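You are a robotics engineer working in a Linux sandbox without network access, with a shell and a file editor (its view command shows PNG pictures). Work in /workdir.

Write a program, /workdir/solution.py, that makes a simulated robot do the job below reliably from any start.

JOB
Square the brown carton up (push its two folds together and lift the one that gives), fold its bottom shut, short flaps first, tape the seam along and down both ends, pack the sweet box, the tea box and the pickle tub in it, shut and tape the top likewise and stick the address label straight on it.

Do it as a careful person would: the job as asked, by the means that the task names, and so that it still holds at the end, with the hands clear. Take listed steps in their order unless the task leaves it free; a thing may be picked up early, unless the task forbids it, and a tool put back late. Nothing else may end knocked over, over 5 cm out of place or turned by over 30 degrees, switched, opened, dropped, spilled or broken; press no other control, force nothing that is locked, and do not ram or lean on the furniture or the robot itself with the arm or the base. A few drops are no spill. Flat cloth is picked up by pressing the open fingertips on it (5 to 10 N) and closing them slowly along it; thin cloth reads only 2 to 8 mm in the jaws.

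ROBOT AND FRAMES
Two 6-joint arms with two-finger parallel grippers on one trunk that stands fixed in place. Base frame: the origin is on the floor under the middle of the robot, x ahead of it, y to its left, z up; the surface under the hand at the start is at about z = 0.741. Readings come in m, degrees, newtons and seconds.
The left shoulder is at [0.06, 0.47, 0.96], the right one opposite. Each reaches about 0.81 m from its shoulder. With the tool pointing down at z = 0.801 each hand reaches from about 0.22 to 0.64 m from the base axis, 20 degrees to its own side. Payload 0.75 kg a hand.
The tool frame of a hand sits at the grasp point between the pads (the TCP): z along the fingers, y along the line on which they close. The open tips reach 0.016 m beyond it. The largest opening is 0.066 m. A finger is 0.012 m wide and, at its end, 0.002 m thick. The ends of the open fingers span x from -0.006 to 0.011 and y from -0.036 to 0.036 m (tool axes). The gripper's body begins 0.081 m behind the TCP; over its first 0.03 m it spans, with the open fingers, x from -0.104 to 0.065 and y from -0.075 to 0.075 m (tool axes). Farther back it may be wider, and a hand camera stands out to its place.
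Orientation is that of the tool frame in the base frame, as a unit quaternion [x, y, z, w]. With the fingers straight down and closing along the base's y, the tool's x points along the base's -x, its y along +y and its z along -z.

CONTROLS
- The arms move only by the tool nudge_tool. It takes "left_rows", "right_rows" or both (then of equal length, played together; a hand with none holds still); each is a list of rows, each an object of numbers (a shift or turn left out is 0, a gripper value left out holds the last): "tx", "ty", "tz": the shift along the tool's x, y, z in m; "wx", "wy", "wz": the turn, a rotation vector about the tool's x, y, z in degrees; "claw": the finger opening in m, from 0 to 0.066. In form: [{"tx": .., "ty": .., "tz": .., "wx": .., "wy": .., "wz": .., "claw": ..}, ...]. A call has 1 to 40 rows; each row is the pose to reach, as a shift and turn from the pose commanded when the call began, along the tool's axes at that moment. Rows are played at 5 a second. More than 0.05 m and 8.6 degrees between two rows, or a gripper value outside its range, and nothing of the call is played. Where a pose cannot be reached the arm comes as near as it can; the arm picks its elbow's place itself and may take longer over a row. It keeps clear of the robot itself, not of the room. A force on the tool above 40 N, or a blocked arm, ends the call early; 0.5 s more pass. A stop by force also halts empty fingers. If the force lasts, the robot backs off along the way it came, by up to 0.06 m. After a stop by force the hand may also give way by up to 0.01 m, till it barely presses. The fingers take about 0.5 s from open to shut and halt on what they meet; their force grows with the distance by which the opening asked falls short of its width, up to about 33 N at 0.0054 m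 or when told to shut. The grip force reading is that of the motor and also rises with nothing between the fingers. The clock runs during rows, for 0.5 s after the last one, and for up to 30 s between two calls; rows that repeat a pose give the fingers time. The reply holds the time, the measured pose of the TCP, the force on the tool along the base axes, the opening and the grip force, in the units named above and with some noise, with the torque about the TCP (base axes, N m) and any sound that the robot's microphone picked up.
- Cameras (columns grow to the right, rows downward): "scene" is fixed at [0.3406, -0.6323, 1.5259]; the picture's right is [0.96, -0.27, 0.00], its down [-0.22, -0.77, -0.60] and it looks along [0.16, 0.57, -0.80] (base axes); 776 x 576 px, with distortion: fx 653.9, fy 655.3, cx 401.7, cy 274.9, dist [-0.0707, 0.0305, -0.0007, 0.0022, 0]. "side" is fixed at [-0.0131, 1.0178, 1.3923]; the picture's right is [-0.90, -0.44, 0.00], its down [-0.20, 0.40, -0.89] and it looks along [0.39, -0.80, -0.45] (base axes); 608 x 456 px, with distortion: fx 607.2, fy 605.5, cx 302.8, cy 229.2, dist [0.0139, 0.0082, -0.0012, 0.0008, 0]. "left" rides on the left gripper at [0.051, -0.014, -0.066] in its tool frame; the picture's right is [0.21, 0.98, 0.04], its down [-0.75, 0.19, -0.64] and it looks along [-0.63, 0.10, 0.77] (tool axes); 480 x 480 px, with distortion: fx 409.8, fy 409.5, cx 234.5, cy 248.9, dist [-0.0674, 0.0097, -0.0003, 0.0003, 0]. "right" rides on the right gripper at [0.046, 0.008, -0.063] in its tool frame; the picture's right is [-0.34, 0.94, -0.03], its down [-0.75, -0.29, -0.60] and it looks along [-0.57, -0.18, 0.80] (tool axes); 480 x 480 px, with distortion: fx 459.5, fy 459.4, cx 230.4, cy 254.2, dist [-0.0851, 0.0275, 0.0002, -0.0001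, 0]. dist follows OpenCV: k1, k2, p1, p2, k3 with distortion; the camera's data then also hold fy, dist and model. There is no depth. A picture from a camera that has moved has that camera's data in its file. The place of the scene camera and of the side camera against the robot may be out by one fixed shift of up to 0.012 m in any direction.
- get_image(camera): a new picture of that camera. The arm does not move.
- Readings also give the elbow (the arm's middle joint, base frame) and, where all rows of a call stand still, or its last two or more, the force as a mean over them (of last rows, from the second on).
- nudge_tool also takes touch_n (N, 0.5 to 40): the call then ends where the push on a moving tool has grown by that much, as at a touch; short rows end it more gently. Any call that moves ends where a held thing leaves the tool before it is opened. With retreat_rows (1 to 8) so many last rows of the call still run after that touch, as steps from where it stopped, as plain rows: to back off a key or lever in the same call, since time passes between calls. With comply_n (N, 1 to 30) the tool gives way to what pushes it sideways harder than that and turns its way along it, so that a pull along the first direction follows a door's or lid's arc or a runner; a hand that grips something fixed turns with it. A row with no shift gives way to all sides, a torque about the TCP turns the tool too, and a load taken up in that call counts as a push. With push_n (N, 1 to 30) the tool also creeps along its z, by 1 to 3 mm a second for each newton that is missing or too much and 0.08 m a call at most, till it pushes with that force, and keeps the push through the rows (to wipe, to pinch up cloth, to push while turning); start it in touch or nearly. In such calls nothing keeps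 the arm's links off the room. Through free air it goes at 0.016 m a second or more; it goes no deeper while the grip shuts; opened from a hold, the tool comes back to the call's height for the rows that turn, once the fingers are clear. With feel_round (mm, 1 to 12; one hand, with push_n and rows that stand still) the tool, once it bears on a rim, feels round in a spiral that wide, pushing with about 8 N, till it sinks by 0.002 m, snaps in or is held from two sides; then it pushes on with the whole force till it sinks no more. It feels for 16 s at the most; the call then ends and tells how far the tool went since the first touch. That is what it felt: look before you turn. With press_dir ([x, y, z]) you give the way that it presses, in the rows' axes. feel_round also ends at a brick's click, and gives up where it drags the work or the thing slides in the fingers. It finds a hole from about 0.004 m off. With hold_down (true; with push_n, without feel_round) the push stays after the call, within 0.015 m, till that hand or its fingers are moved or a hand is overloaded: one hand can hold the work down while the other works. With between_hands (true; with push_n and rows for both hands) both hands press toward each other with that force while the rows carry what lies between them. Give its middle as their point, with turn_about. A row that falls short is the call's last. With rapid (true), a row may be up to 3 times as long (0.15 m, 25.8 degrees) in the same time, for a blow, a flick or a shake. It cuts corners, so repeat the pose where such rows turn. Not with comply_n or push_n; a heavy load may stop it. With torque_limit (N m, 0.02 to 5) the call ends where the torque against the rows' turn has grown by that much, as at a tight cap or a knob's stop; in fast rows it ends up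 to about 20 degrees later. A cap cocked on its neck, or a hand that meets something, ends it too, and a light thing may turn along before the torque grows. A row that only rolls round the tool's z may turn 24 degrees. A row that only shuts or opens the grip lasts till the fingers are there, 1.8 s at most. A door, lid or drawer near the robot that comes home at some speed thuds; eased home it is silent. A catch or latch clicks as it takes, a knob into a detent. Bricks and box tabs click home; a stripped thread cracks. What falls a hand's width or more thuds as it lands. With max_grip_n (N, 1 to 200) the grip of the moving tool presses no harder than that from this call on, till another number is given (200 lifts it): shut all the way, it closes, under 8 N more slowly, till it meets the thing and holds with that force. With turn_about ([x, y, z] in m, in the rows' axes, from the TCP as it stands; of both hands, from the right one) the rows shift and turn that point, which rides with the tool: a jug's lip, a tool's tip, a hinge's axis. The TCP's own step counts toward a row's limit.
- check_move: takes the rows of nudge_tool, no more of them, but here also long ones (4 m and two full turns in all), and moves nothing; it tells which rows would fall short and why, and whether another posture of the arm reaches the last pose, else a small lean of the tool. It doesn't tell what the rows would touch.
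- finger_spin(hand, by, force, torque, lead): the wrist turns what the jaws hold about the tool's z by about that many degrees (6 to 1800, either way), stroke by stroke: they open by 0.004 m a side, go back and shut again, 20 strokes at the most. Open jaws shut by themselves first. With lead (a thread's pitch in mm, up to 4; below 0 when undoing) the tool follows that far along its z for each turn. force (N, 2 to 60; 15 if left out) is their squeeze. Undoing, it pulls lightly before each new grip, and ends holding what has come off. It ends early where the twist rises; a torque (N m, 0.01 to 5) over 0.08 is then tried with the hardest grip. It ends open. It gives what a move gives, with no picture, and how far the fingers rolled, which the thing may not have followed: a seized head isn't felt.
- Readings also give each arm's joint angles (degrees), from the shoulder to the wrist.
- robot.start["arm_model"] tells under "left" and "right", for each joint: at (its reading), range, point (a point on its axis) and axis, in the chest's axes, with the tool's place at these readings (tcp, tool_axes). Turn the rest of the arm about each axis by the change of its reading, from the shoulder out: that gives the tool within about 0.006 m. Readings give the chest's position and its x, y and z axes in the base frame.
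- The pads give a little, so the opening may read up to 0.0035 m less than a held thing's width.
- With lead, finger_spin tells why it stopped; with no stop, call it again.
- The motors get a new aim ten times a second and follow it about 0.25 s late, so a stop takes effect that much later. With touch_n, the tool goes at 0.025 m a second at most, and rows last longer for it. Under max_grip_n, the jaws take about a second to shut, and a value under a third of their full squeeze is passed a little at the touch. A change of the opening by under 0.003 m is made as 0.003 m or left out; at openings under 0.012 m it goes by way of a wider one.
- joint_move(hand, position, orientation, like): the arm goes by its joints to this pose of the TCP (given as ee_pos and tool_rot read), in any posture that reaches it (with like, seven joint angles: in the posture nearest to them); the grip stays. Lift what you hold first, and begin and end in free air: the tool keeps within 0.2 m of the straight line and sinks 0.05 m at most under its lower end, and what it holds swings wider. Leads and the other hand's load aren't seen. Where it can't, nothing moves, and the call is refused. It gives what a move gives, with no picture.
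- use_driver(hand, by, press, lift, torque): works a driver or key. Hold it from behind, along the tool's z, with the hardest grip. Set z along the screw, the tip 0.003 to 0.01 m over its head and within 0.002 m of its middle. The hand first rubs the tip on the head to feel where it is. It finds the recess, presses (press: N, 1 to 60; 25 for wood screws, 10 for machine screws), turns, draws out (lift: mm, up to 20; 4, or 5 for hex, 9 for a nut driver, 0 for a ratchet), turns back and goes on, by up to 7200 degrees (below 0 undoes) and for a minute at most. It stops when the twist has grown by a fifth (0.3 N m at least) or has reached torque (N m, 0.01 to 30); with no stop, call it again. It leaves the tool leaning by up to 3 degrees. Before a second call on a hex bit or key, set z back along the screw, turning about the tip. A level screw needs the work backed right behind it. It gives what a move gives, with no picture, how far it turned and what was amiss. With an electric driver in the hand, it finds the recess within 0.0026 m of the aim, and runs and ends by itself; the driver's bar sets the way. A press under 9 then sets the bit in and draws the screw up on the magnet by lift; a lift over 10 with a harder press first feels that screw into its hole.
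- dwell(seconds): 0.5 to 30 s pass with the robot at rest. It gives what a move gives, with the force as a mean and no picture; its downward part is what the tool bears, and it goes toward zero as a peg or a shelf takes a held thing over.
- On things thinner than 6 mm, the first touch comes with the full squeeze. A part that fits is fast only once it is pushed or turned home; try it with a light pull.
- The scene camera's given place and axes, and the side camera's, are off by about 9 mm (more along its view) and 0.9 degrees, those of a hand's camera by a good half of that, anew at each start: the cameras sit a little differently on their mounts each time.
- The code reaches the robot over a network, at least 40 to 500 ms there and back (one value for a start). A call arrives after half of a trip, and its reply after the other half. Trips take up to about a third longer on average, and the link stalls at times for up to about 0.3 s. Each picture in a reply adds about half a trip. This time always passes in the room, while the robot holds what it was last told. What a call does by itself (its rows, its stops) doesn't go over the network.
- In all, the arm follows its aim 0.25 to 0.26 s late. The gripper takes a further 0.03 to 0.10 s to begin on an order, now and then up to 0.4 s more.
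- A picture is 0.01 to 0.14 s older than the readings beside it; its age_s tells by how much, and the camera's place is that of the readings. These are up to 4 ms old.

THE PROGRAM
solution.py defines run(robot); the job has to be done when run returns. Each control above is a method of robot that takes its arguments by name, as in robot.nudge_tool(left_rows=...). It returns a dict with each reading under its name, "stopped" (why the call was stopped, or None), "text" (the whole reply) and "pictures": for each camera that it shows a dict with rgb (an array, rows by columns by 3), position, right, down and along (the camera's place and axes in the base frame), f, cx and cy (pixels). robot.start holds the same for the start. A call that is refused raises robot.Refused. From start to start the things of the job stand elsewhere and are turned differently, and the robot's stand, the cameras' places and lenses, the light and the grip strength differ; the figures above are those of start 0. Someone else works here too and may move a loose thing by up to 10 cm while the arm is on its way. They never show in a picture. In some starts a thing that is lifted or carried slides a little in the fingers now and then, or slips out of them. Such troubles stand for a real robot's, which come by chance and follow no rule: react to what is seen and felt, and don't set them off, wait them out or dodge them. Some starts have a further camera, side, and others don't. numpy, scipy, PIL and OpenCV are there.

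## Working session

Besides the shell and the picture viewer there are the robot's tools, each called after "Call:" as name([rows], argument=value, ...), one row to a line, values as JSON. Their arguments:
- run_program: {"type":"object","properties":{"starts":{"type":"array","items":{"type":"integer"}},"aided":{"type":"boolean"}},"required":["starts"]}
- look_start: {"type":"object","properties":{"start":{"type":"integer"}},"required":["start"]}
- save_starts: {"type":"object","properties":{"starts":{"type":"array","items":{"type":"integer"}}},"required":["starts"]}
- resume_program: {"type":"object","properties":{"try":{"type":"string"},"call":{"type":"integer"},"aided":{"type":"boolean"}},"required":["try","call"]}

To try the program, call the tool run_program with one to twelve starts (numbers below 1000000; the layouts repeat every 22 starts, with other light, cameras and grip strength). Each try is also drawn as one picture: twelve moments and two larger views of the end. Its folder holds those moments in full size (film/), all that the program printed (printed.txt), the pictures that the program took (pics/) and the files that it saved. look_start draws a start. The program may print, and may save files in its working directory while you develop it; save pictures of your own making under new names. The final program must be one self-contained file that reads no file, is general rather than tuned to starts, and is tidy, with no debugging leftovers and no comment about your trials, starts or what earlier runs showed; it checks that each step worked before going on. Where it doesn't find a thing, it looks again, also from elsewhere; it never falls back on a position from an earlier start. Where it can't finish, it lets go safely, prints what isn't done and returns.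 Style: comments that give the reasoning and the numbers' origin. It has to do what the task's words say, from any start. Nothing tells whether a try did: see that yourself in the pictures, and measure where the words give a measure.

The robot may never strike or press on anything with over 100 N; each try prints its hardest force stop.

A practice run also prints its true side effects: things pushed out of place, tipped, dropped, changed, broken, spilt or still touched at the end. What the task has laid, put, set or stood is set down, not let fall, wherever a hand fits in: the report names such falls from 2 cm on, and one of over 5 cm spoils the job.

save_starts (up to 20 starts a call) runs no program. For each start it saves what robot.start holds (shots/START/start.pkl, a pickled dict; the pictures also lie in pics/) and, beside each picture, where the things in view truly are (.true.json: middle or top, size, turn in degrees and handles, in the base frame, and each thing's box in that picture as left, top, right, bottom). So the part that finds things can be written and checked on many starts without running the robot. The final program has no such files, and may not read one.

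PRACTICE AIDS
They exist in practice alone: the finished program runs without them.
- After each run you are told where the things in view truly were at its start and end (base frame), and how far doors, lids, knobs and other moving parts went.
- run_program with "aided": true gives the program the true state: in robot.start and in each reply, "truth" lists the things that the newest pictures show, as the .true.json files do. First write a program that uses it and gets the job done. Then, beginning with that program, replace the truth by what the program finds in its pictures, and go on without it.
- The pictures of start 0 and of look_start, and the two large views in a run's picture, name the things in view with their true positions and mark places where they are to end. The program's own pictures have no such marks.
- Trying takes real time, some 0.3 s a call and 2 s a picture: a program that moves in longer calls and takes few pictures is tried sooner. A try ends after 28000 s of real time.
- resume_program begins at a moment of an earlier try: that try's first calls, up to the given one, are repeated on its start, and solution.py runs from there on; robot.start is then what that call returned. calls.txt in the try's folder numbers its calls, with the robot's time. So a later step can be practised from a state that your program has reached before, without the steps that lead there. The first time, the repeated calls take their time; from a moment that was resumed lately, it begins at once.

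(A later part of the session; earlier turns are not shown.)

```bash
cd /workdir && cat src/h_job.py
```

```text
# ======================================================================== the job

class Job:
    def __init__(self, robot):
        self.body = Body(robot)
        self.bench = Bench(self.body)
        self.plan = Plan(self.bench)
        self.left, self.right = self.body.arms

    def steps(self):
        """What is to be done, in order."""
        sweets, tea, tub = self.bench.goods
        return [('finding the things', self.bench.survey), ('planning where to work', self.plan.make), ('making room', self.clear),
                ('opening the carton', self.open_carton), ('squaring it up', self.square), ('setting it in place', self.set_in_place),
                ('shutting the bottom', self.shut), ('taping the bottom', self.tape),
                ('turning the carton over', self.turn_over), ('spreading its top flaps', self.splay),
                ('packing the sweet box', lambda: self.pack(sweets, 1)), ('packing the tea box', lambda: self.pack(tea, -1)),
                ('packing the pickle tub', lambda: self.pack(tub, 0)), ('setting it in place', self.set_in_place),
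                ('shutting the top', self.shut), ('taping the top', self.tape), ('sticking the label on', self.stick_label)]

    def can(self, move, ignored=()):
        with suppress(NoRoom):
            return self.body.choose(move, ignored, alone=True, enough=.006)

    def approach(self, thing, move):
        """Begin the move that `move()` gives for the thing's place. It may have been moved meanwhile, so look from there."""
        for _ in range(4):
            before, arm = thing.pose, getattr(self, move().hand)
            way, *rest = self.body.begin(move())
            if not self.bench.confirm(thing, self.bench.sight.picture(arm)):
                self.bench.seek(thing, arm)
            elif norm(thing.pose.p - before.p) < .012:
                return [thing.pose @ before.inv() @ pose for pose in way], *rest
        raise Failed(f'the {thing.name} cannot be made out from close by')

    # -------------------------------------------------------------------- the goods

    def take(self, good, arm, dip):
        body = self.body
        (above, over, hold), = self.approach(good, lambda: taking(good, good.pose, arm.hand, dip))
        body.move(arm, over)
        body.settle(arm)
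        if not body.move(arm, hold, step=.01) or arm.pose.p[2] > hold.p[2] + .008:
            raise Failed(f'the fingers came down on the {good.name}')
        width = body.grip(arm, 0., max_grip_n=GENTLE)
        if abs(width - good.size[1]) > .01:
            raise Failed(f'the jaws missed the {good.name}')
        good.size[:2] *= (width + .001) / good.size[1]
        arm.carry(good, good.boxes(good_hold(good, dip).inv()))
        del body.things[good.name]
        body.move(arm, [over, above])

    def set_down(self, arm, low):
        """Lower what the hand holds till it bears at the hand's pose `low`, and let go."""
        body = self.body
        body.move(arm, lifted(low, .012), step=.014)
        body.settle(arm)
        if not body.move(arm, lifted(low, -.002), step=.005) or arm.width < .015:
            raise Failed(f'the {arm.holding.name} was not set down properly')
        arm.carry(False)
        body.grip(arm, min(arm.width + .02, OPEN), max_grip_n=200)

    def put_aside(self, good, arm, suits):
        """Move the good to a free spot that suits; False if this arm cannot."""
        bench, body = self.bench, self.body
        others = body.solids(without=['table', good.name])
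        places = bench.table @ block(np.arange(.05, .4, .025), np.arange(-.5, -.05, .025), (0,))
        room = np.minimum(np.minimum(self.plan.keep_out.distance(places + .03 * UP), others.distance(places)), .085)
        places = places[np.argsort(.05 * np.linalg.norm(places - good.pose.p, axis=1) - room)]
        spots = [placed(p, azimuth(p - shoulder('left')) + turn) for p in places for turn in (0, 35, -35, 70)]
        spots = [spot for spot in spots if others.distance(skin_of(good.boxes(spot))).min() > .028
                 and (bench.table.inv() @ skin_of(good.boxes(spot)))[:, 0].min() > .01]
        for dip in filter(lambda dip: self.can(taking(good, good.pose, arm.hand, dip)), TAKING_DIPS):
            for spot in filter(lambda spot: suits(good, spot) and self.can(taking(good, spot, arm.hand, dip)), spots):
                self.take(good, arm, dip)
                (above, over, low), = body.begin(taking(good, spot, arm.hand, dip))
                body.move(arm, over)
                self.set_down(arm, low)
                bench.enter(good, spot)
                body.move(arm, [over, above])
                arm.idle = True
                return True
        return False

    def clear(self):
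        """Put the goods where they are out of the way and the left hand can take them for packing."""
        def ready(good, pose):
            return self.plan.keep_out.distance(skin_of(good.boxes(pose))).min() > (.012 if pose is good.pose else .02) and all(
                self.can(taking(good, pose, 'left', dip), CARD) for dip in (78, 66))

        def in_reach(good, pose):
            return self.can(taking(good, pose, 'left', TAKING_DIPS[1]))

        for _ in range(7):
            waiting = [good for good in self.bench.goods if not ready(good, good.pose)]
            if not (any(self.put_aside(good, self.left, ready) for good in waiting)
                    or any(self.put_aside(good, self.right, in_reach) for good in waiting if not in_reach(good, good.pose))):
                return

    def pack(self, good, place):
        body, arm = self.body, self.left
        dip = body.choose(packing(self.bench.carton.lid, good, place))[2]
        self.take(good, arm, dip)
        (high, over, low), _ = body.begin(packing(self.bench.carton.lid, good, place, [dip]))
        body.move(arm, over, step=.018)
        self.set_down(arm, low)
        body.move(arm, [low.back(.025), over, high], step=.015)

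    # -------------------------------------------------------------------- squaring up

    def drag(self):
        body, bench, flat = self.body, self.bench, self.bench.carton
        ways = {arm: body.begin(dragging(flat, self.plan.flat, arm.hand))[0] for arm in body.arms}
        body.move_both({arm: [way[1], arm.pressing(way[1], -10 * UP)] for arm, way in ways.items()}, step=.012)
        body.move_both({arm: [arm.pressing(b, 3 * unit(b.p - a.p + 1e-6) - 10 * UP) for a, b in zip(way[1:-2], way[2:-1])]
                        for arm, way in ways.items()}, step=.012)
        body.move_both({arm: way[-2:] for arm, way in ways.items()})
        bench.enter_carton(flat.at(sliding(flat, self.plan.flat)[-1]))
        bench.watch([self.right], .03)

    def squeeze(self, higher):
        """Push the folds together and lift the right one.

        It gives only if the push passes between the two layers; 4 mm above or below, it clamps them
        shut. So the right hand first feels for the table, and takes its height from there.
        """
        body, left, right, flat = self.body, self.left, self.right, self.bench.carton
        along = flat.pose.R[:, 0]
        (_, before, *arc), tip = body.begin(popping(flat))
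        (_, stop), = body.begin(stopping(flat))
        ground = lifted(before, self.bench.height - min((before @ corner)[2] for corner in (FRONT_TIP, REAR_TIP)))
        body.move_both({left: [lifted(stop, .008)], right: [lifted(ground, .008)]})
        body.settle(left, right)
        body.move_both({left: [left.pressing(stop, -10 * UP)], right: [right.pressing(ground, -8 * UP)]}, step=.008)
        higher += np.clip(right.pose.p[2] - ground.p[2], -.004, .005)
        body.move(right, lifted(before, higher))
        body.creep(right, lifted(arc[0], higher).shifted(-.01 * along), 4)
        pushes = [push * unit(flat.edge(0) - pose @ tip) for pose, (_, push) in zip(arc, GIVING)]
        body.move_both({right: [right.pressing(lifted(pose, higher), push, tip) for pose, push in zip(arc, pushes)],
                        left: [left.pressing(stop, -.6 * level(push) - 10 * UP) for push in pushes]}, step=.007)
        body.move_both({right: [right.pose, right.pose.shifted(.05 * along - .02 * UP)], left: [left.pose] * 2}, step=.01)
        body.move_both({right: [right.aim.shifted(.02 * along + .06 * UP)], left: [left.aim.shifted(.06 * UP - .015 * along)]})
        left.idle = right.idle = True

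    def open_carton(self):
        bench = self.bench
        for higher in (0, .002, -.002, .004, 0):
            for _ in range(2):
                if not lies_at(bench.carton, self.plan.flat):
                    self.drag()
            self.squeeze(higher)
            if bench.watch(self.body.arms, .03, corners=(2, 40)).corner > 9:
                return
            bench.carton.corner = FLAT.corner
        raise Failed('the carton does not give')

    def square(self):
        """Stand the tube up, bend it past square since the creases spring back, and fold in a short flap that keeps it square."""
        body, bench, left, right, spot = self.body, self.bench, self.left, self.right, self.plan.bend
        way, hold = body.begin(raising(bench.carton, spot))
        body.move(right, way[1])
        if body.grip(right, 0.) < .0015:
            raise Failed('the jaws missed the flap')
        body.move(right, way[2:7], rest=3)
        body.move(right, way[7], step=.008)
        bench.enter_carton(bent(spot, 33))
        _, manner = body.begin(bending(spot))
        for corners, gap in ((np.linspace(33, 168, 12), 0), (np.linspace(150, 75, 6), .025)):
            tubes = [bent(spot, corner) for corner in corners]
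            body.move_both({left: [pushing_wall(tube, *manner, gap) for tube in tubes],
                            right: [tube.flap(BACK, BOTTOM) @ hold for tube in tubes]}, step=.015)
        body.move(left, left.aim.back(.04))
        body.move(right, lifted(bent(spot, 90).flap(BACK, BOTTOM) @ hold, -.006))
        tube = Carton(Pose(), 74.)
        bench.enter_carton(tube.at(lifted(bent(spot, 90).wall(BACK), -.006) @ tube.wall(BACK).inv()))
        tube = bench.watch([left], corners=(58, 90))
        square = tube.at(tube.wall(BACK) @ Carton(Pose(), 90.).wall(BACK).inv(), 90.)
        lid = placed(square.lid.p, azimuth(square.pose.R[:, 0]))
        way, = body.begin(creasing(lid))
        body.settle(left)
        body.move(left, [left.pressing(pose, .5 * folding_force(lid, -EX, f, .055)) for pose, f in zip(way[1:], FOLD)], step=.008)
        body.move(left, way[-1].shifted(lid.R @ [-.07, 0, .07]))
        body.grip(right, .03)
        body.move(right, lifted(right.aim.back(.03), .012))
        bench.enter_carton(square)
        bench.watch(body.arms, corners=(76, 92), flaps={(LEFT, BOTTOM): (0, 70)})

    def set_in_place(self):
        body, bench, carton = self.body, self.bench, self.bench.carton
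        if carton.upper == BOTTOM:
            goal, arm, walls, lift = standing(self.plan.bottom, carton.corner), self.right, (FRONT, BACK), .014
        else:
            goal, arm, walls, lift = standing(self.plan.top, upper=TOP), self.left, (LEFT,), 0
        way, = body.begin(carrying(carton, goal, arm.hand, walls, lift))
        body.move(arm, way[1], step=.015)
        if body.grip(arm, 0.) < .0015:
            raise Failed('the jaws missed the flap')
        body.move(arm, way[2:5], step=.015, turn=6)
        body.grip(arm, .03)
        body.move(arm, way[5])
        bench.enter_carton(carton.at(goal.pose))

    # -------------------------------------------------------------------- shutting

    def watch_flaps(self, arms, *angles):
        """Look at the standing carton. Gives its lid and the angles of its upper flaps: near and far short, far and near long.

        Each angle is given as a number where it is known, and else as the bounds within which to measure it.
        """
        carton = self.bench.carton
        angles = {carton.facing(carton.lid.R @ side): angle for side, angle in zip((-EX, EX, EY, -EY), angles)}
        carton.flaps.update({key: np.mean(angle) for key, angle in angles.items()})
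        self.bench.enter_carton(carton)
        loose = carton.upper == BOTTOM and any(np.ptp(angle) for angle in angles.values())
        carton = self.bench.watch(arms, corners=(80, 96) if loose else (90, 90), flaps={key: a for key, a in angles.items() if np.ptp(a)})
        return carton.lid, [carton.flaps[key] for key in angles]

    def fold(self, arm, way, forces, hold, down, tip=TIP):
        """One hand folds a flap while the other, at `hold`, presses the carton down and takes up the sideways push."""
        other = self.body.other(arm)
        if not self.body.move_both({arm: [arm.pressing(pose, force, tip) for pose, force in zip(way, forces)],
                                    other: [other.pressing(hold, -down * UP - .75 * level(force)) for force in forces]}, step=.008):
            raise Failed('a flap does not fold')

    def sink(self, arm, height):
        """Press springy flaps harder or less hard, till the hand stands at that height."""
        for _ in range(4):
            if abs(arm.pose.p[2] - height) > .004:
                self.body.move(arm, lifted(arm.aim, np.clip(height - arm.pose.p[2], -.01, .01)), step=.005, rest=2)

    def shut(self):
        """Short flaps first. The flaps spring back, so one hand always holds down what has been folded."""
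        body, left, right = self.body, self.left, self.right
        upright, down = (-10, 10), 90
        long = upright if self.bench.carton.upper == BOTTOM else (-60, -20)
        lid, rests = self.watch_flaps(body.arms, (-10, 70), upright, long, long)

        far, near = body.begin(far_short(lid))[0], body.begin(near_short(lid))[0]
        stop = far[1].shifted(lid.R @ [.002, 0, -.036])
        body.move(right, [far[1].shifted(.012 * lid.R[:, 0]), stop.shifted(.006 * lid.R[:, 0])], step=.015)
        body.settle(left, right)
        self.fold(left, near[1:], [folding_force(lid, -EX, f, .052, rests[0]) * (f > rests[0]) for f in FOLD], stop, 0)
        body.move_both({left: [left.pressing(near[-1], -14 * UP)] * 2, right: [p.shifted(.006 * lid.R[:, 0]) for p in (stop, far[1])]}, step=.012)
        self.fold(right, far[1:-1], [folding_force(lid, EX, f, .065) for f in FOLD[:-1]], near[-1], 14, outer_tip(stop.R, lid.R[:, 0]))
        body.move(right, [right.pressing(lifted(far[-1], .003), -5 * UP), right.pressing(far[-1], -8 * UP)], step=.005)
        # A centimetre deep: any higher and the long flap jams on the short ones, much deeper and it meets the hand.
        self.sink(right, far[-1].p[2] - .008)
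        body.move_both({left: [lifted(near[-1], .015), near[-1].shifted(lid.R @ [-.09, 0, .03])],
                        right: [right.pressing(right.aim, -5 * UP)] * 2})
        self.sink(right, far[-1].p[2] - .01)
        lid, rests = self.watch_flaps([left], down, down, long, long)

        way, = body.begin(far_long(lid, rests[2]))
        hold = way[-1]
        self.fold(left, way[1:], [folding_force(lid, EY, f, out, rests[2]) for f, out in long_fold(rests[2])], right.aim, 1)
        body.move(left, left.pressing(hold, -14 * UP))
        body.move(right, [right.pose, right.pose.back(.12)])
        lid, rests = self.watch_flaps([right], down, down, down, long)

        way, = body.begin(near_long(lid, rests[3]))
        self.fold(right, way[1:], [folding_force(lid, -EY, f, out, rests[3]) for f, out in long_fold(rests[3])], hold, 14)
        body.move(right, right.pressing(way[-1], -14 * UP))

        # The left hand, tilted so that its free finger clears the near flap's edge, opens across the seam and holds both flaps.
        toward = np.sign(hold.R[:, 1] @ lid.R[:, 1])
        stages = [(0, 5), (0, 10)] + [(w, 10) for w in np.linspace(.012, .048, 6)] + [(.048, 10), (.048, 5), (.048, 0), (.048, 0)]
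        rows = []
        for k, (opening, tilt) in enumerate(stages):
            tip = FRONT_TIP + EY * toward * opening / 2
            pose = with_tip(hold @ FRONT_TIP, rot(lid.R[:, 0], -tilt) @ hold.R, tip)
            rows.append(left.pressing(pose, -14 * UP, tip) if k < 9 else left.pressing(pose, -22 * UP, FRONT_TIP))
        body.play({left: rows}, {left: [opening for opening, _ in stages]})
        body.move(right, [right.pose, right.pose.back(.08)])
        lid, _ = self.watch_flaps([right], down, down, down, down)
        tips = np.array([lid.inv() @ left.pose @ (FRONT_TIP + EY * side * left.width / 2) for side in (-1, 1)])
        if tips[:, 1].min() > -.004 or tips[:, 1].max() < .004 or np.abs(tips[:, 2]).max() > .012:
            raise Failed('the left hand does not hold both long flaps down')

    # -------------------------------------------------------------------- taping

    def take_gun(self):
        """Gives the way by which it was taken."""
        body, gun, right = self.body, self.bench.gun, self.right
        way, = self.approach(gun, lambda: taking_gun(gun))
        body.move(right, way[1:3], step=.018)
        body.settle(right)
        if not .017 < body.grip(right, 0.) < .027:
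            raise Failed('the jaws missed the handle of the tape gun')
        right.carry(gun, gun.boxes(GUN_HOLD.inv()), (4., GUN_HOLD.inv() @ [.02, 0, .029]))
        del body.things[gun.name]
        body.move(right, way[3], step=.015)
        return way

    def put_gun_back(self, way):
        body, right = self.body, self.right
        body.begin(Move('right', right.width, [(0, [way[3], way[2]])], touches=['table'], least=-.01))
        self.set_down(right, way[2])
        self.bench.enter(self.bench.gun, way[2] @ GUN_HOLD.inv())
        body.move(right, way[1::-1])

    def roll(self, *stations, step=.007):
        """Each station is the roller's x and z over the seam, the gun's slope, and the push along x and z. Gives where the roller is."""
        right, lid, roller = self.right, self.bench.carton.lid, GUN_HOLD.inv() @ ROLLER
        if not self.body.move(right, [right.pressing(rolling(lid, x, z, slope), lid.R @ [fx, 0, fz], roller)
                                      for x, z, slope, fx, fz in stations], step=step, turn=4):
            raise Failed('the tape gun was stopped')
        at = lid.inv() @ right.pose @ roller
        if norm(at[::2] - stations[-1][:2]) > .03 + .0015 * norm(stations[-1][3:]):
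            raise Failed('the tape gun has caught on something')
        return at

    def begin_strip(self, far):
        """Up the far wall and along a third of the seam. Gives whether the tape ran from the wall in one piece.

        The tape takes hold under about 10 N. Unrolling it takes about 4 N and is heard as a rip.
        """
        body, roll = self.body, self.roll
        for push in (11, 11, 13, 13):
            body.settle(self.right)
            # The roller rises as it comes in: rolled back over its own start, the tape would snap.
            roll((WALL + .004, -TAIL - .006, far, 0, 0), (WALL, -TAIL, far, -push, 2), (WALL, .012 - TAIL, far, -push, 4), step=.005)
            body.heard = ''
            roll((WALL, -.006, far, -push, 4), step=.005)
            if body.heard.endswith('rip'):
                # The roller has to be clear of the edge before it goes on, or it would push the carton along.
                short = ROOF + .002 - roll((WALL, .002, far, -5, 4), (WALL - .002, ROOF + .005, 90, -2, 4))[2]
                over = ROOF + .005 + max(short, 0)
                roll((WALL - .002, over, 90, -2, 4), (END - .008, over, 85, -4, 2), (END - .016, ROOF, 85, -4, -7), (.04, ROOF, 85, -4, -8))
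                roll((.04, ROOF, 85, 0, -10))
                if body.heard.endswith('rip'):
                    return 'snap' not in body.heard
                roll((.04, ROOF + .025, 85, 0, 0), (WALL + .02, ROOF + .025, 90, 0, 0), step=.015)
            roll((WALL + .02, 0, far, 0, 0), (WALL + .02, -TAIL - .006, far, 0, 0), step=.015)
        raise Failed('the tape does not take hold')

    def end_strip(self, near):
        """On along the seam and down the near wall; there the gun is tilted so that its blade cuts. Gives whether it was one piece."""
        body, roll = self.body, self.roll
        body.heard = ''
        roll((.03, ROOF, 85, -4, -8), (-.078, ROOF, 60, -4, -8), (-END, ROOF, 38, -4, -5))
        short = roll((-WALL, ROOF, 30, -4, 0), (-WALL - .004, .006, near, -3, -1))[0] + WALL
        over = WALL + .004 + max(short, 0)
        deep = roll((-over, .006, near, -3, -1), (-over, -.008, near, 0, -4), (-WALL, -.014, near, 10, -2), (-WALL, -.02, near, 10, -1), step=.005)[0] + WALL
        whole = 'snap' not in body.heard
        # The push turns the gun in the jaws. Then the roller seems to be in the wall, and it is lower than it seems.
        low = np.clip(1.3 * deep, .004, .016) - TAIL
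        roll((-WALL, low, near, 10, -1), step=.005)
        for higher, slope in ((0, 46), (0, 54), (.002, 60), (.009, 54), (.011, 64), (.016, 70)):
            roll((-WALL, low + higher, slope, 10, -1))
            if body.heard.endswith('snap'):
                roll((-WALL - .03, low + higher, slope, 0, 0), (-WALL - .045, -.02, 50, 0, 0), step=.012)
                return whole
        raise Failed('the tape is not cut')

    def tape(self):
        body, left, lid = self.body, self.left, self.bench.carton.lid
        taken = self.take_gun()
        _, far, near = body.begin(taping(lid, self.bench.gun), .02, alone=True)
        whole = self.begin_strip(far)
        # That much tape holds the flaps. The left hand makes way and holds the carton from the side.
        body.move(left, [left.pose, left.pose.back(.08)], step=.015)
        (above, hold), = body.begin(steadying(lid), .015)
        body.move(left, [hold, left.pressing(hold, -18 * UP)], step=.01)
        if not (self.end_strip(near) and whole):
            self.roll((-WALL - .02, ROOF + .03, 50, 0, 0), (-.06, ROOF + .03, 65, 0, 0), (.04, ROOF + .025, 85, 0, 0), (WALL + .02, ROOF + .025, 90, 0, 0),
                      (WALL + .02, 0, far, 0, 0), (WALL + .02, -TAIL - .006, far, 0, 0), step=.018)
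            self.begin_strip(far)
            self.end_strip(near)
        body.move(left, [hold, above])
        body.park(left)
        self.put_gun_back(taken)
        self.bench.watch(body.arms)

    # -------------------------------------------------------------------- turning over

    def turn_over(self):
        body, bench = self.body, self.bench
        goal = standing(self.plan.fill, upper=TOP)
        plans = {arm: body.begin(turning(bench.carton, goal, arm.hand)) for arm in body.arms}
        body.move_both({arm: [way[1].shifted(-.006 * inward[0])] for arm, (way, inward) in plans.items()})
        body.settle(*body.arms)
        squeezing = {arm: [arm.pressing(pose, 10 * n) for pose, n in zip(way[1:], inward)] for arm, (way, inward) in plans.items()}
        body.move_both({arm: way[:1] for arm, way in squeezing.items()}, step=.004)
        body.move_both({arm: way[1:-1] for arm, way in squeezing.items()}, step=.012)
        body.move_both({arm: way[-1:] for arm, way in squeezing.items()}, step=.005)
        body.move_both({arm: [arm.pose, way[-1]] for arm, (way, _) in plans.items()}, step=.008)
        bench.enter_carton(goal)
        bench.watch(body.arms)

    def splay(self):
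        """Bend both long flaps outward, each against the other, so that the gripper fits in."""
        body, lid = self.body, self.bench.carton.lid
        ways = {arm: body.begin(splaying(lid, arm.hand))[0] for arm in body.arms}
        body.move_both({arm: way[1:2] for arm, way in ways.items()})
        body.move_both({arm: [arm.pressing(pose, folding_force(lid, EY * SIDE[arm.hand], min(f, 0), .058)) for pose, f in zip(way[1:], SPLAY)]
                        for arm, way in ways.items()}, step=.008)
        body.move_both({arm: [arm.pose, lifted(arm.pose, .09)] for arm in body.arms}, step=.012)
        self.watch_flaps(body.arms, 0, 0, (-70, -10), (-70, -10))

    # -------------------------------------------------------------------- the label

    def stick_label(self):
        body, bench, left, right, label = self.body, self.bench, self.left, self.right, self.bench.label
        lid = bench.carton.lid
        bench.seek(label, left)
        way, swerve, roll = body.begin(taking_label(label, 'left'), .02)
        body.settle(left)
        body.move(left, way[1], step=.008)
        body.settle(left)
        body.grip(left, 0.)
        body.move(left, way[2], step=.006)
        left.carry(label, [Box(way[1].inv() @ label.pose, (-.057, .057), (-.038, .038), label.size[2] + np.array([-.03, .005]))])
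        body.move(left, lifted(way[2], .04), step=.012)
        way, = body.begin(laying_label(lid, 'left', swerve, roll), .015)
        body.settle(left)
        body.move(left, way[1:], step=.006)
        left.carry(False)
        (above, press), = body.begin(pressing_lid(lid, 'right', .03, LABEL_SIDE, .03, (75, 68, 60, 52)), .015)
        body.move(right, [press, right.pressing(press, -10 * UP)], step=.008)
        body.move(left, lifted(way[-1], .006), claw=.012, rest=3)
        body.move(left, way[-1].shifted(lid.R @ [-.035, 0, .007]), step=.005)
        body.move(left, way[-1].shifted(lid.R @ [-.1, 0, .05]))
        body.park(left)
        for shift in (-.03, -.063):
            further = press.shifted(shift * lid.R[:, 0])
            body.move(right, [lifted(right.pose, .02), lifted(further, .02), further, right.pressing(further, -10 * UP)], step=.008, rest=2)
        body.move(right, [right.pose, lifted(right.pose, .04)])
        body.park(right)
```

```bash
cd /workdir && cat src/f_moves.py src/g_plan.py
```

```text
# ======================================================================== the moves

CARD = ('carton',)
FRONT_TIP, REAR_TIP = np.array([.010, 0, .0155]), np.array([-.001, 0, .0155])     # corners of the fingers' ends


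def lifted(pose, height):
    return pose.shifted(UP * height)


def outer_tip(R, outward):
    """The end of that open finger which lies toward `outward`."""
    return TIP + EY * OPEN / 2 * np.sign(R[:, 1] @ outward)


# ------------------------------------------------------------------------ squaring up

FLAT_MIDDLE = Pose((WIDTH / 2, 0, -BOARD))


def sliding(flat, spot):
    """The flat carton's poses on its way to lie with its middle on the spot."""
    return [(flat.pose @ FLAT_MIDDLE).toward(spot, t) @ FLAT_MIDDLE.inv() for t in np.linspace(0, 1, 5)]


def lies_at(flat, spot):
    here = flat.pose @ FLAT_MIDDLE
    return norm(spot.p - here.p) < .015 and spot.angle_to(here) < 5


def dragging(flat, spot, hand):
    """Fingertips, pressed on both ends of the flat carton, take it along."""
    options = []
    for across, dip, roll in itertools.product((0, -.1, .1), (80, 70, 62, 55), (180, 90, -90)):
        points = [pose @ [WIDTH / 2 - SIDE[hand] * .155, across, .005] for pose in sliding(flat, spot)]
        way = [with_tip(point, pointing(point - shoulder(hand), dip, roll)) for point in points]
        options.append((abs(across) * .05 - dip * 4e-4, [lifted(way[0], .035), *way, lifted(way[-1], .035)]))
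    return Move(hand, 0., options, CARD, ['table'])


def stopping(flat):
    """The left fingertips stand on the table before the left fold; if the hand has to swerve, only one of them meets it."""
    along, options = unit(level(flat.pose.R[:, 0])), []
    for dip, swerve, (roll, tip) in itertools.product((68, 60, 54), (0, 25, -25), ((0, FRONT_TIP), (180, REAR_TIP))):
        R = pointing(rot(UP, swerve) @ along, dip, roll)
        stop = with_tip(flat.edge(0) - BOARD * along + .001 * UP, R, tip + (outer_tip(R, along) - TIP) * bool(swerve))
        options.append(((68 - dip) * 5e-4 + abs(swerve) * 4e-4, [lifted(stop, .04), stop]))
    return Move('left', OPEN, options, CARD, ['table'])


GIVING = ((2, 16), (8, 16), (16, 15), (26, 10), (38, 6), (50, 4), (60, 4))       # the corner, and the push on the fold there


def popping(flat):
    """The right fingertips push the right fold toward the left one and take it up in its arc."""
    along = unit(level(flat.pose.R[:, 0]))
    folds = [flat.at(flat.pose, corner).edge(2) - BOARD * along for corner, _ in GIVING]
    options = []
    for dip, roll, tip in ((76, 0, FRONT_TIP), (68, 0, FRONT_TIP), (82, 0, FRONT_TIP), (73, 180, REAR_TIP), (62, 180, REAR_TIP)):
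        way = [with_tip(fold, pointing(-along, dip, roll), tip) for fold in [folds[0] + .022 * along, *folds]]
        options.append((abs(dip - 76) * 4e-4 + roll * 2e-5, [lifted(way[0], .03), *way], tip))
    return Move('right', OPEN, options, CARD, ['table'])


def bent(spot, corner):
    """The standing tube with that corner, its diagonal from fold to fold kept along the spot's x."""
    skew = azimuth([LENGTH + WIDTH * cosd(corner), WIDTH * sind(corner)])
    return standing(spot @ placed((np.interp(corner, [33, 93], [.05, 0]), 0, .006), -skew), corner)


def holding_tube(spot, roll, slant):
    """The right hand's hold on the back bottom flap, in that flap's axes. It slants so as to reach farther."""
    flap = bent(spot, 33).flap(BACK, BOTTOM)
    return flap.inv() @ Pose(flap @ [0, .063, 0], pointing(-flap.R[:, 2], 90, roll) @ rot(EY, -slant * np.sign(roll)))


def raising(lying, spot):
    """The right hand takes the upper bottom flap of the lying tube, stands the tube up and follows its bending."""
    options = []
    for roll, slant, dip in itertools.product((90, -90), (35, 50, 20, 0), (35, 45, 55, 65)):
        hold = holding_tube(spot, roll, slant)
        ends = [bent(spot, corner).flap(BACK, BOTTOM) @ hold for corner in (33, 60, 90, 120, 150)]
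        way = []
        if lying:
            # The gripper is too wide to come level to a flap so near the table.
            take = Pose(lying.flap(BACK, BOTTOM) @ [0, .063, -.003], pointing(lying.pose.R[:, 1], dip, roll) @ rot(EY, -slant * np.sign(roll)))
            shift = ends[0].p + .014 * UP - take.p
            way = [take.shifted(-.035 * lying.pose.R[:, 1])] + [
                Pose(take.p + shift * [t, t, sind(90 * t)], take.toward(ends[0], t).R) for t in np.linspace(0, 1, 6)]
        options.append((abs(slant - 35) * 3e-4 + (dip - 35) * 8e-4, way + ends, hold))
    return Move('right', .04, options, CARD)


def pushing_wall(tube, dip, roll, gap=0.):
    """Shut fingers on the left wall, near the left fold, pointing at the other fold but for 15 degrees."""
    return with_tip(tube.wall(LEFT) @ [.05, -.015, -BOARD - gap], pointing(rot(UP, -15) @ (tube.edge(2) - tube.edge(0)), dip, roll))


def bending(spot, tube=None):
    options = []
    for dip, roll in itertools.product((14, 25), (0, 180)):
        first = pushing_wall(tube or bent(spot, 33), dip, roll, .02)
        options.append((dip * 2e-4 + roll * 1e-5, [first] + [pushing_wall(bent(spot, c), dip, roll) for c in (60, 90, 120, 150)], (dip, roll)))
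    return Move('left', 0., options, CARD)


def carrying(carton, goal, hand, walls, lift):
    """A hand takes the open carton by the upright flap of one of these walls and sets it down as `goal`."""
    options = []
    for (k, wall), roll, slant in itertools.product(enumerate(walls), (90, -90), (0, 20, -20)):
        flap = carton.flap(wall, carton.upper)
        take = Pose(flap @ [0, .058, 0], pointing(flap.R[:, 2], 90, roll) @ rot(EY, slant))
        leave = goal.pose @ carton.pose.inv() @ take
        options.append((k * .004 + abs(slant) * 2e-4,
                        [lifted(take, .045), take, lifted(take, lift), lifted(leave, lift), leave, lifted(leave, .045)]))
    return Move(hand, .03, options, CARD)


# ------------------------------------------------------------------------ folding flaps
# A flap is named by `side`, the unit vector from the lid's middle to its wall, in the lid's axes.

FOLD = np.arange(0, 91, 10.)
SPRING = 42.                # degrees by which a crease springs back


def is_short(side):
    return abs(side[0]) > .5


def on_flap(lid, side, angle, out, along=0.):
    """The point on the flap's outer face that lies `out` from its crease."""
    crease = side * (LENGTH + BOARD) / 2 - UP * BOARD + EY * along if is_short(side) else side * (WIDTH + BOARD) / 2 + EX * along
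    return lid @ (crease + out * (cosd(angle) * UP - sind(angle) * side) + BOARD / 2 * (cosd(angle) * side + sind(angle) * UP))


def folding_force(lid, side, angle, out, rest=0.):
    """What bends the flap so far. A short crease gives at 0.3 to 0.4 N m: after 10 degrees when new, later once it has been bent."""
    torque = (.3 + .1 * abs(angle) / 90) * (1 if is_short(side) else LENGTH / WIDTH)
    share = np.clip((angle - rest) / (SPRING + 10 if abs(rest) > 15 else 10), -1, 1)
    return -torque * share / out * lid.R @ (cosd(angle) * side + sind(angle) * UP)


def creasing(lid):
    """The left hand folds the near short flap of the tube that the right hand holds. Its two fingers square the tube."""
    options = []
    for dip, roll in itertools.product((32, 40), (0, 180)):
        way = [with_tip(on_flap(lid, -EX, f, np.interp(f, [0, 90], [.058, .052]), .027), pointing(lid.R[:, 0], dip, roll)) for f in FOLD]
        options.append((dip * 3e-4, [way[0].shifted(-.045 * lid.R[:, 0]), *way]))
    return Move('left', OPEN, options, CARD)


def near_short(lid):
    options = []
    for dip, swerve in itertools.product((35, 42), (0, -12)):
        way = [with_tip(on_flap(lid, -EX, f, .052, -.008), lid.R @ pointing(heading(swerve), dip, 180), FRONT_TIP - .002 * EX) for f in FOLD]
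        options.append((dip * 4e-4 - swerve * 4e-4, [way[0].shifted(-.025 * lid.R[:, 0]), *way]))
    return Move('left', .03, options, CARD)


def far_short(lid):
    """One open finger draws the far short flap down; then each finger stands on one of the short flaps."""
    options = []
    for dip, swerve in itertools.product((76, 70, 64), (0, 10, -10)):
        R = lid.R @ pointing(heading(90 + swerve), dip)
        way = [with_tip(on_flap(lid, EX, f, np.interp(f, [0, 90], [.062, .069]), -.016 + (76 - dip) * .001), R, outer_tip(R, lid.R[:, 0]))
               for f in FOLD[:-1]]
        span = with_tip(lid @ [0, -.016 + (76 - dip) * .0005, -BOARD / 2], R)
        options.append(((76 - dip) * 8e-4 + abs(swerve) * 4e-4, [way[0].shifted(lid.R @ [.02, 0, .04]), *way, span]))
    return Move('right', OPEN, options, CARD)


def long_fold(rest):
    """Angles and distances from the crease at which to push a long flap. While it leans outward, only its edge can be reached."""
    angles = np.linspace(min(rest, 0), 90, 12)
    return list(zip(angles, np.interp(angles, [-25, 0, 40, 90], [.07, .06, .06, .054])))


def far_long(lid, rest):
    options = []
    for dip, swerve in itertools.product((58, 52), (0, -10)):
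        way = [with_tip(on_flap(lid, EY, f, out, -.075) + lid.R[:, 1] * np.interp(f, [-45, 0], [.009, 0]),
                        lid.R @ pointing(heading(swerve - 20 * cosd(max(f, 0))), dip - 12 * cosd(max(f, 0)), 180), FRONT_TIP)
               for f, out in long_fold(rest)]
        options.append(((58 - dip) * 1e-3 - swerve * 6e-4, [way[0].shifted(.022 * lid.R[:, 1]), *way]))
    return Move('left', 0., options, CARD)


def near_long(lid, rest):
    options = []
    for along, dip, swerve, roll in itertools.product((-.04, -.02, 0), (62, 52), (0, 15), (0, 180)):
        way = [with_tip(on_flap(lid, -EY, f, max(out, .06), along) - lid.R[:, 1] * np.interp(f, [-45, 0], [.006, 0]),
                        lid.R @ pointing(heading(90 + swerve), np.interp(f, [-45, 0, 90], [35, dip - 10, dip]), roll)) for f, out in long_fold(rest)]
        options.append((along * .2 - dip * 2e-4 + swerve * 2e-4, [way[0].shifted(-.022 * lid.R[:, 1]), *way]))
    return Move('right', 0., options, CARD)


SPLAY = np.arange(20, -81, -10.)


def splayed(spot):
    carton = standing(spot, upper=TOP)
    carton.flaps.update({(FRONT, TOP): -45., (BACK, TOP): -45.})
    return carton


def splaying(lid, hand):
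    """Shut fingers hook a long flap outward."""
    side, options = EY * SIDE[hand], []
    for swerve, dip, roll in itertools.product((0, 20, 40, -20), (68, 58), (0, 180)):
        R = lid.R @ pointing(rot(UP, swerve * SIDE[hand]) @ -side, dip, roll)
        way = [with_tip(on_flap(lid, side, f, .058) - .006 * lid.R @ (cosd(f) * side + sind(f) * UP), R) for f in SPLAY]
        options.append((abs(swerve) * 1e-4 + roll * 1e-5 - dip * 5e-4, [lifted(way[0], .05), *way]))
    return Move(hand, 0., options, CARD)


def pressing_lid(lid, hand, x, y, opening, dips):
    """Both fingertips on the shut lid, from the hand's own side."""
    presses = [(abs(swerve) * 1e-4 + roll * 2e-5 + k * .003,
                with_tip(lid @ [x, y, BOARD / 2], lid.R @ pointing(heading(SIDE[hand] * (swerve - 90)), dip, roll)))
               for swerve in (0, 20, 40, -20) for roll in (0, 180) for k, dip in enumerate(dips)]
    return Move(hand, opening, [(cost, [lifted(press, .035), press]) for cost, press in presses], CARD)


# ------------------------------------------------------------------------ taping

# In the gun's axes: the middle of its roller, and the hand's hold. The hand slants so far along the
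# handle that this rests against it before the gun's half kilogram has turned it by 2 degrees between the pads.
ROLLER, ROLLER_RADIUS = np.array([.140, -.049, .029]), .012
GUN_HOLD = Pose((-.036, -.017, .020), pointing(EX, 42))
END = LENGTH / 2 + BOARD            # outside of an end wall, along the seam
WALL, ROOF = END + ROLLER_RADIUS, BOARD / 2 + ROLLER_RADIUS     # the roller's middle when it runs on an end wall, and on the lid
TAIL = .048                         # the leaflet shows the tape about 5 cm down the ends


def taking_gun(gun):
    """Where the wrist cannot turn to the handle's heading, the closing jaws turn the gun the rest of the way."""
    holds = [(abs(turn) * 1e-3, (gun.pose @ GUN_HOLD).turned(UP, turn, gun.pose @ GUN_HOLD.p)) for turn in (0, 5, -5, 10, -10, 15, -15, 20, -20)]
    return Move('right', .04, [(cost, [lifted(hold.back(.07), .05), hold.back(.04), hold, lifted(hold.back(.03), .04)]) for cost, hold in holds], touches=['tape gun', 'table'], least=-.003)


def rolling(lid, x, z, slope):
    """The hand's pose with the roller at (x, z) over the seam. At slope 0 the gun points along the seam, at 90 down."""
    R = axes_zx(-lid.R[:, 1], lid.R @ [cosd(slope), 0, -sind(slope)])
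    return Pose(lid @ [x, 0, z] - R @ ROLLER, R) @ GUN_HOLD


def taping(lid, gun):
    options = [((108 - far) * 4e-4 + (near - 20) * 4e-4, [rolling(lid, *at) for at in (
        (WALL + .02, -TAIL - .006, far), (WALL, -TAIL, far), (WALL, 0, far), (WALL, ROOF + .012, 90), (END, ROOF, 85), (.04, ROOF, 85), (-.078, ROOF, 60), (-END, ROOF, 38),
        (-WALL, 0, near), (-WALL, -.038, near), (-WALL, -.038, 55), (-WALL - .03, -.035, 55))], far, near)
        for far in (108, 100, 94) for near in (20, 26)]
    return Move('right', .022, options, CARD, load=gun.boxes(GUN_HOLD.inv()))


def steadying(lid):
    return pressing_lid(lid, 'left', 0, .055, .05, (52, 45))


# ------------------------------------------------------------------------ turning over

def turning(start, goal, hand):
    """The hands squeeze the long walls, lift the carton, roll it over and set it down.

    The shut left fingers are only a pivot. The open right ones turn the carton, and they
    hold it by friction only while they stand nearly square to the wall.
    """
    below, above = start.lid.shifted(-UP * (CREASE[FRONT] + .01)), goal.lid.shifted(-UP * (CREASE[FRONT] - .01))
    high = below.toward(above, .5)
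    high = lifted(high, below.p[2] + .085 - high.p[2])
    stages = ([(below, 0, 10), (lifted(below, .03), 0, 4)] + [(high, roll, 0) for roll in range(0, 181, 15)]
              + [(lifted(above, .05), 180, 0), (lifted(above, .012), 180, 8), (lifted(above, -.002), 180, 10)])
    if hand == 'left':
        manners = [((swerve + dip) * 5e-4, [pointing(heading(swerve - 90), dip, 180)] * len(stages)) for swerve in (18, 30, 42) for dip in (18, 28)]
    else:
        manners = [(abs(first) * 2e-4, [rot(EX, -dip) @ rot(EY, first + way_round * roll) @ pointing(EY, 0) for _, roll, dip in stages])
                   for way_round in (1, -1) for first in (0, 20, -20)]
    options = []
    for cost, turns in manners:
        way = [with_tip(axle @ (EY * SIDE[hand] * (WIDTH / 2 + BOARD + .001)), axle.R @ R) for (axle, _, _), R in zip(stages, turns)]
        options.append((cost, [way[0].back(.025), *way, way[-1].back(.025)], [-SIDE[hand] * axle.R[:, 1] for axle, _, _ in stages]))
    return Move(hand, 0. if hand == 'left' else OPEN, options, CARD)


# ------------------------------------------------------------------------ goods and label

GENTLE = 10.                            # N: holds the goods, and light cartons bear it
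TAKING_DIPS = (75, 62, 50, 40)          # the flatter the hand, the farther it reaches


def good_hold(good, dip):
    """The hand's hold in the axes of a packet or tub: across its width, the camera toward the arm."""
    return with_tip(UP * (good.size[2] - .019) + EX * .012 * cosd(dip), pointing(EX, dip, 180))


def alike(good, pose):
    """All poses in which the thing looks as it does in this one."""
    return [pose @ placed((0, 0, 0), turn) for turn in np.arange(0, 360, good.period)]


def taking(good, pose, hand, dip):
    """The hand comes from a little way back, where its camera sees the whole thing."""
    holds = [same @ good_hold(good, dip) for same in alike(good, pose)]
    ways = [[lifted(hold, .07).shifted(.04 * level(hold.R[:, 0] - hold.R[:, 2])), lifted(hold, .03), hold] for hold in holds]
    return Move(hand, OPEN, [(0, way) for way in ways], [good.name], ['table'], least=0.)


def packing(lid, good, place, dips=(78, 72, 66)):
    """Place -1 and 1 are the carton's ends, 0 its middle. The goods go along the right wall, which leaves room for the camera.

    The gripper is nearly as wide as the carton is long, so it leans to set a packet down at an end, on its inner edge first.
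    """
    options = []
    for dip, play, lean in itertools.product(dips, (.007, .016, .028), (20, 24) if place else (0,)):
        floor = lid @ [place * (.038 + good.size[1] / 2), (good.size[0] - WIDTH) / 2 + play, BOARD * (.5 + abs(place)) - 2 * CREASE[FRONT]]
        low = (placed(floor, azimuth(-lid.R[:, 1])) @ good_hold(good, dip)).turned(lid.R[:, 1], -place * lean, floor - lid.R[:, 0] * place * good.size[1] / 2)
        over = low.shifted(lid.R @ [-place * .012, .006, .06])
        options.append((lean * 2e-4 - dip * 2e-4, [over.shifted(lid.R @ [-place * .02, .02, .13]), over, low], dip))
    return Move('left', good.size[1], options, [good.name], ['table'], least=0.)


PINCH = .016            # how far the fingers reach over the label's free end
LABEL_SIDE = .03        # the leaflet shows it beside the seam, lengthwise


def label_axes(pitch, swerve, roll):
    """Tool axes, in the label's, with the jaws' faces parallel to its width."""
    return rot(EY, pitch) @ pointing(heading(swerve), 0, roll)


def taking_label(label, hand):
    """The jaws close on the label's free end, from above and below, and peel it off backward and upward."""
    options = []
    for pitch, swerve, roll in itertools.product((15, 25), range(-60, 61, 15), (90, -90)):
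        pinch = label.pose @ with_tip(np.array([PINCH - label.size[0] / 2, 0, label.size[2]]), label_axes(pitch, swerve, roll))
        out = -label.pose.R[:, 0]
        options.append((pitch * 3e-4 + abs(swerve) * 4e-4, [pinch.shifted(.025 * out), pinch, pinch.shifted(.03 * out + .04 * UP)], swerve, roll))
    return Move(hand, .024, options, touches=[label.name])


def laying_label(lid, hand, swerve, roll):
    """The label's far end touches down first; the hand then swings down about it."""
    options = [(abs(pitch - 30) * 4e-4, [lid @ with_tip(np.array([.057 - .096 * cosd(up), LABEL_SIDE, .004 + .096 * sind(up) + over]), label_axes(pitch, swerve, roll))
                                         for up, over in ((43, .04), (43, 0), (33, 0), (23, 0), (13, 0), (3, 0))]) for pitch in (30, 36)]
    return Move(hand, 0., options, touches=CARD)


# ======================================================================== where to work

class Plan:
    """The spots on the table at which the stages of the job are within reach and have room.

    The goods do not count as obstacles: those that are in the way are put aside.
    """

    def __init__(self, bench):
        self.bench, self.body = bench, bench.body
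        self.loose = [*CARD, *(good.name for good in bench.goods)]
        self.swept = []             # boxes that the hands and the carton will pass through

    def spots(self, x, y, yaw, spans=(.12, .2, 30)):
        """Spots round the given one, the nearest first; a turn of 7.5 degrees counts as 2 cm."""
        steps = np.array([.02, .02, 7.5])
        grid = itertools.product(*(range(-n, n + 1) for n in np.round(spans / steps).astype(int)))
        return [placed((x + dx, y + dy, self.bench.height), yaw + turn) for dx, dy, turn in sorted(grid, key=norm) * steps]

    def stands_free(self, boxes, overhang, gap):
        points = np.concatenate([box.skin(.04) for box in boxes])
        return ((self.bench.table.inv() @ points)[:, 0].min() > -overhang
                and self.body.solids(without=['table', *self.loose]).distance(points).min() > gap)

    def trial(self, cartons, moves, overhang, gap):
        """What is swept if the carton takes these shapes and the hands make these moves; None where they cannot."""
        swept = [box for carton in cartons for box in carton.boxes()]
        if not self.stands_free(swept, overhang, gap):
            return None
        self.body.things['carton'] = swept
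        try:
            paths = [(move, self.body.choose(move, self.loose[1:], alone=True, enough=.006)[0]) for move in moves]
        except Failed:
            return None
        return lambda: swept + [box for move, path in paths for q in path for box in
                                arm_boxes(move.hand, q, move.opening) + [b.moved(chain(move.hand, q)[0]) for b in move.load]]

    def find(self, what, spots, cartons, moves, overhang=-.012, gap=.012):
        """The first spot that will do, if possible also when the carton comes to stand a little off it."""
        fallback = []
        for spot in spots:
            swept = self.trial(cartons(spot), moves(spot), overhang, gap)
            if swept:
                slips = [placed(shift, 0) @ spot @ placed((0, 0, 0), turn) for shift, turn in (((.01, .01, 0), 4), ((.01, -.01, 0), -4), ((-.012, 0, 0), 0))]
                count = sum(bool(self.trial(cartons(spot), moves(slip), overhang, gap)) for slip in slips)
                fallback.append((count, spot, swept))
                if count == len(slips) or len(fallback) == 12:
                    break
        if not fallback:
            raise Failed(f'there is no room on the table to {what}')
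        _, spot, swept = max(fallback, key=lambda found: found[0])
        self.swept += swept()
        return spot

    def shutting(self, lid, rest):
        yield far_short(lid)
        yield steadying(lid)
        yield taping(lid, self.bench.gun)
        yield from (near_short(lid), far_long(lid, rest), near_long(lid, rest))

    def make(self):
        bench, flat = self.bench, self.bench.carton
        x = max(.4, (bench.table @ [0, -bench.table.p[1], 0])[0] + .14)
        self.bottom = self.find('shut the bottom', self.spots(x, -.06, -25), lambda s: [standing(s)], lambda s: self.shutting(standing(s).lid, 0))

        def squaring(spot):
            yield creasing(bent(spot, 90).lid)
            yield from (raising(None, spot), bending(spot), carrying(bent(spot, 90), standing(self.bottom), 'right', (FRONT, BACK), .014))

        self.bend = self.find('square the carton', self.spots(x, -.06, -65), lambda s: [bent(s, c) for c in (33, 90, 135)], squaring, .02)

        def opening(spot):
            lying = flat.at(spot @ FLAT_MIDDLE.inv())
            yield from (popping(lying), stopping(lying), raising(flat.at(lying.pose, 20), self.bend))
            yield from (dragging(flat, spot, hand) for hand in SIDE if not lies_at(flat, spot))

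        self.flat = self.find('open the carton', [flat.pose @ FLAT_MIDDLE] + self.spots(x + .04, -.16, -72),
                              lambda s: [flat.at(pose) for pose in sliding(flat, s)[2:]], opening, .07, .002)

        def finishing(spot):
            lid = standing(spot, upper=TOP).lid
            yield from self.shutting(lid, -45)
            yield taking_label(bench.label, 'left')

        self.top = self.find('shut the top', self.spots(x, -.04, -25), lambda s: [standing(s, upper=TOP)],
                             finishing)

        def filling(spot):
            carton = standing(spot, upper=TOP)
            yield from (packing(carton.lid, good, place) for good, place in zip(bench.goods, (1, -1, 0)))
            yield from (splaying(carton.lid, hand) for hand in SIDE)
            yield from (turning(standing(self.bottom), carton, hand) for hand in SIDE)
            yield carrying(carton, standing(self.top, upper=TOP), 'left', (LEFT,), 0)

        self.fill = self.find('fill the carton', self.spots(*self.top.p[:2], azimuth(self.top.R[:, 0])), lambda s: [splayed(s)], filling, .035, .008)
        bench.enter_carton(flat)
        self.keep_out = Solids([b for b in self.swept if b.pose.p[2] - np.abs(b.pose.R[2]) @ b.half < bench.height + .07])
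```

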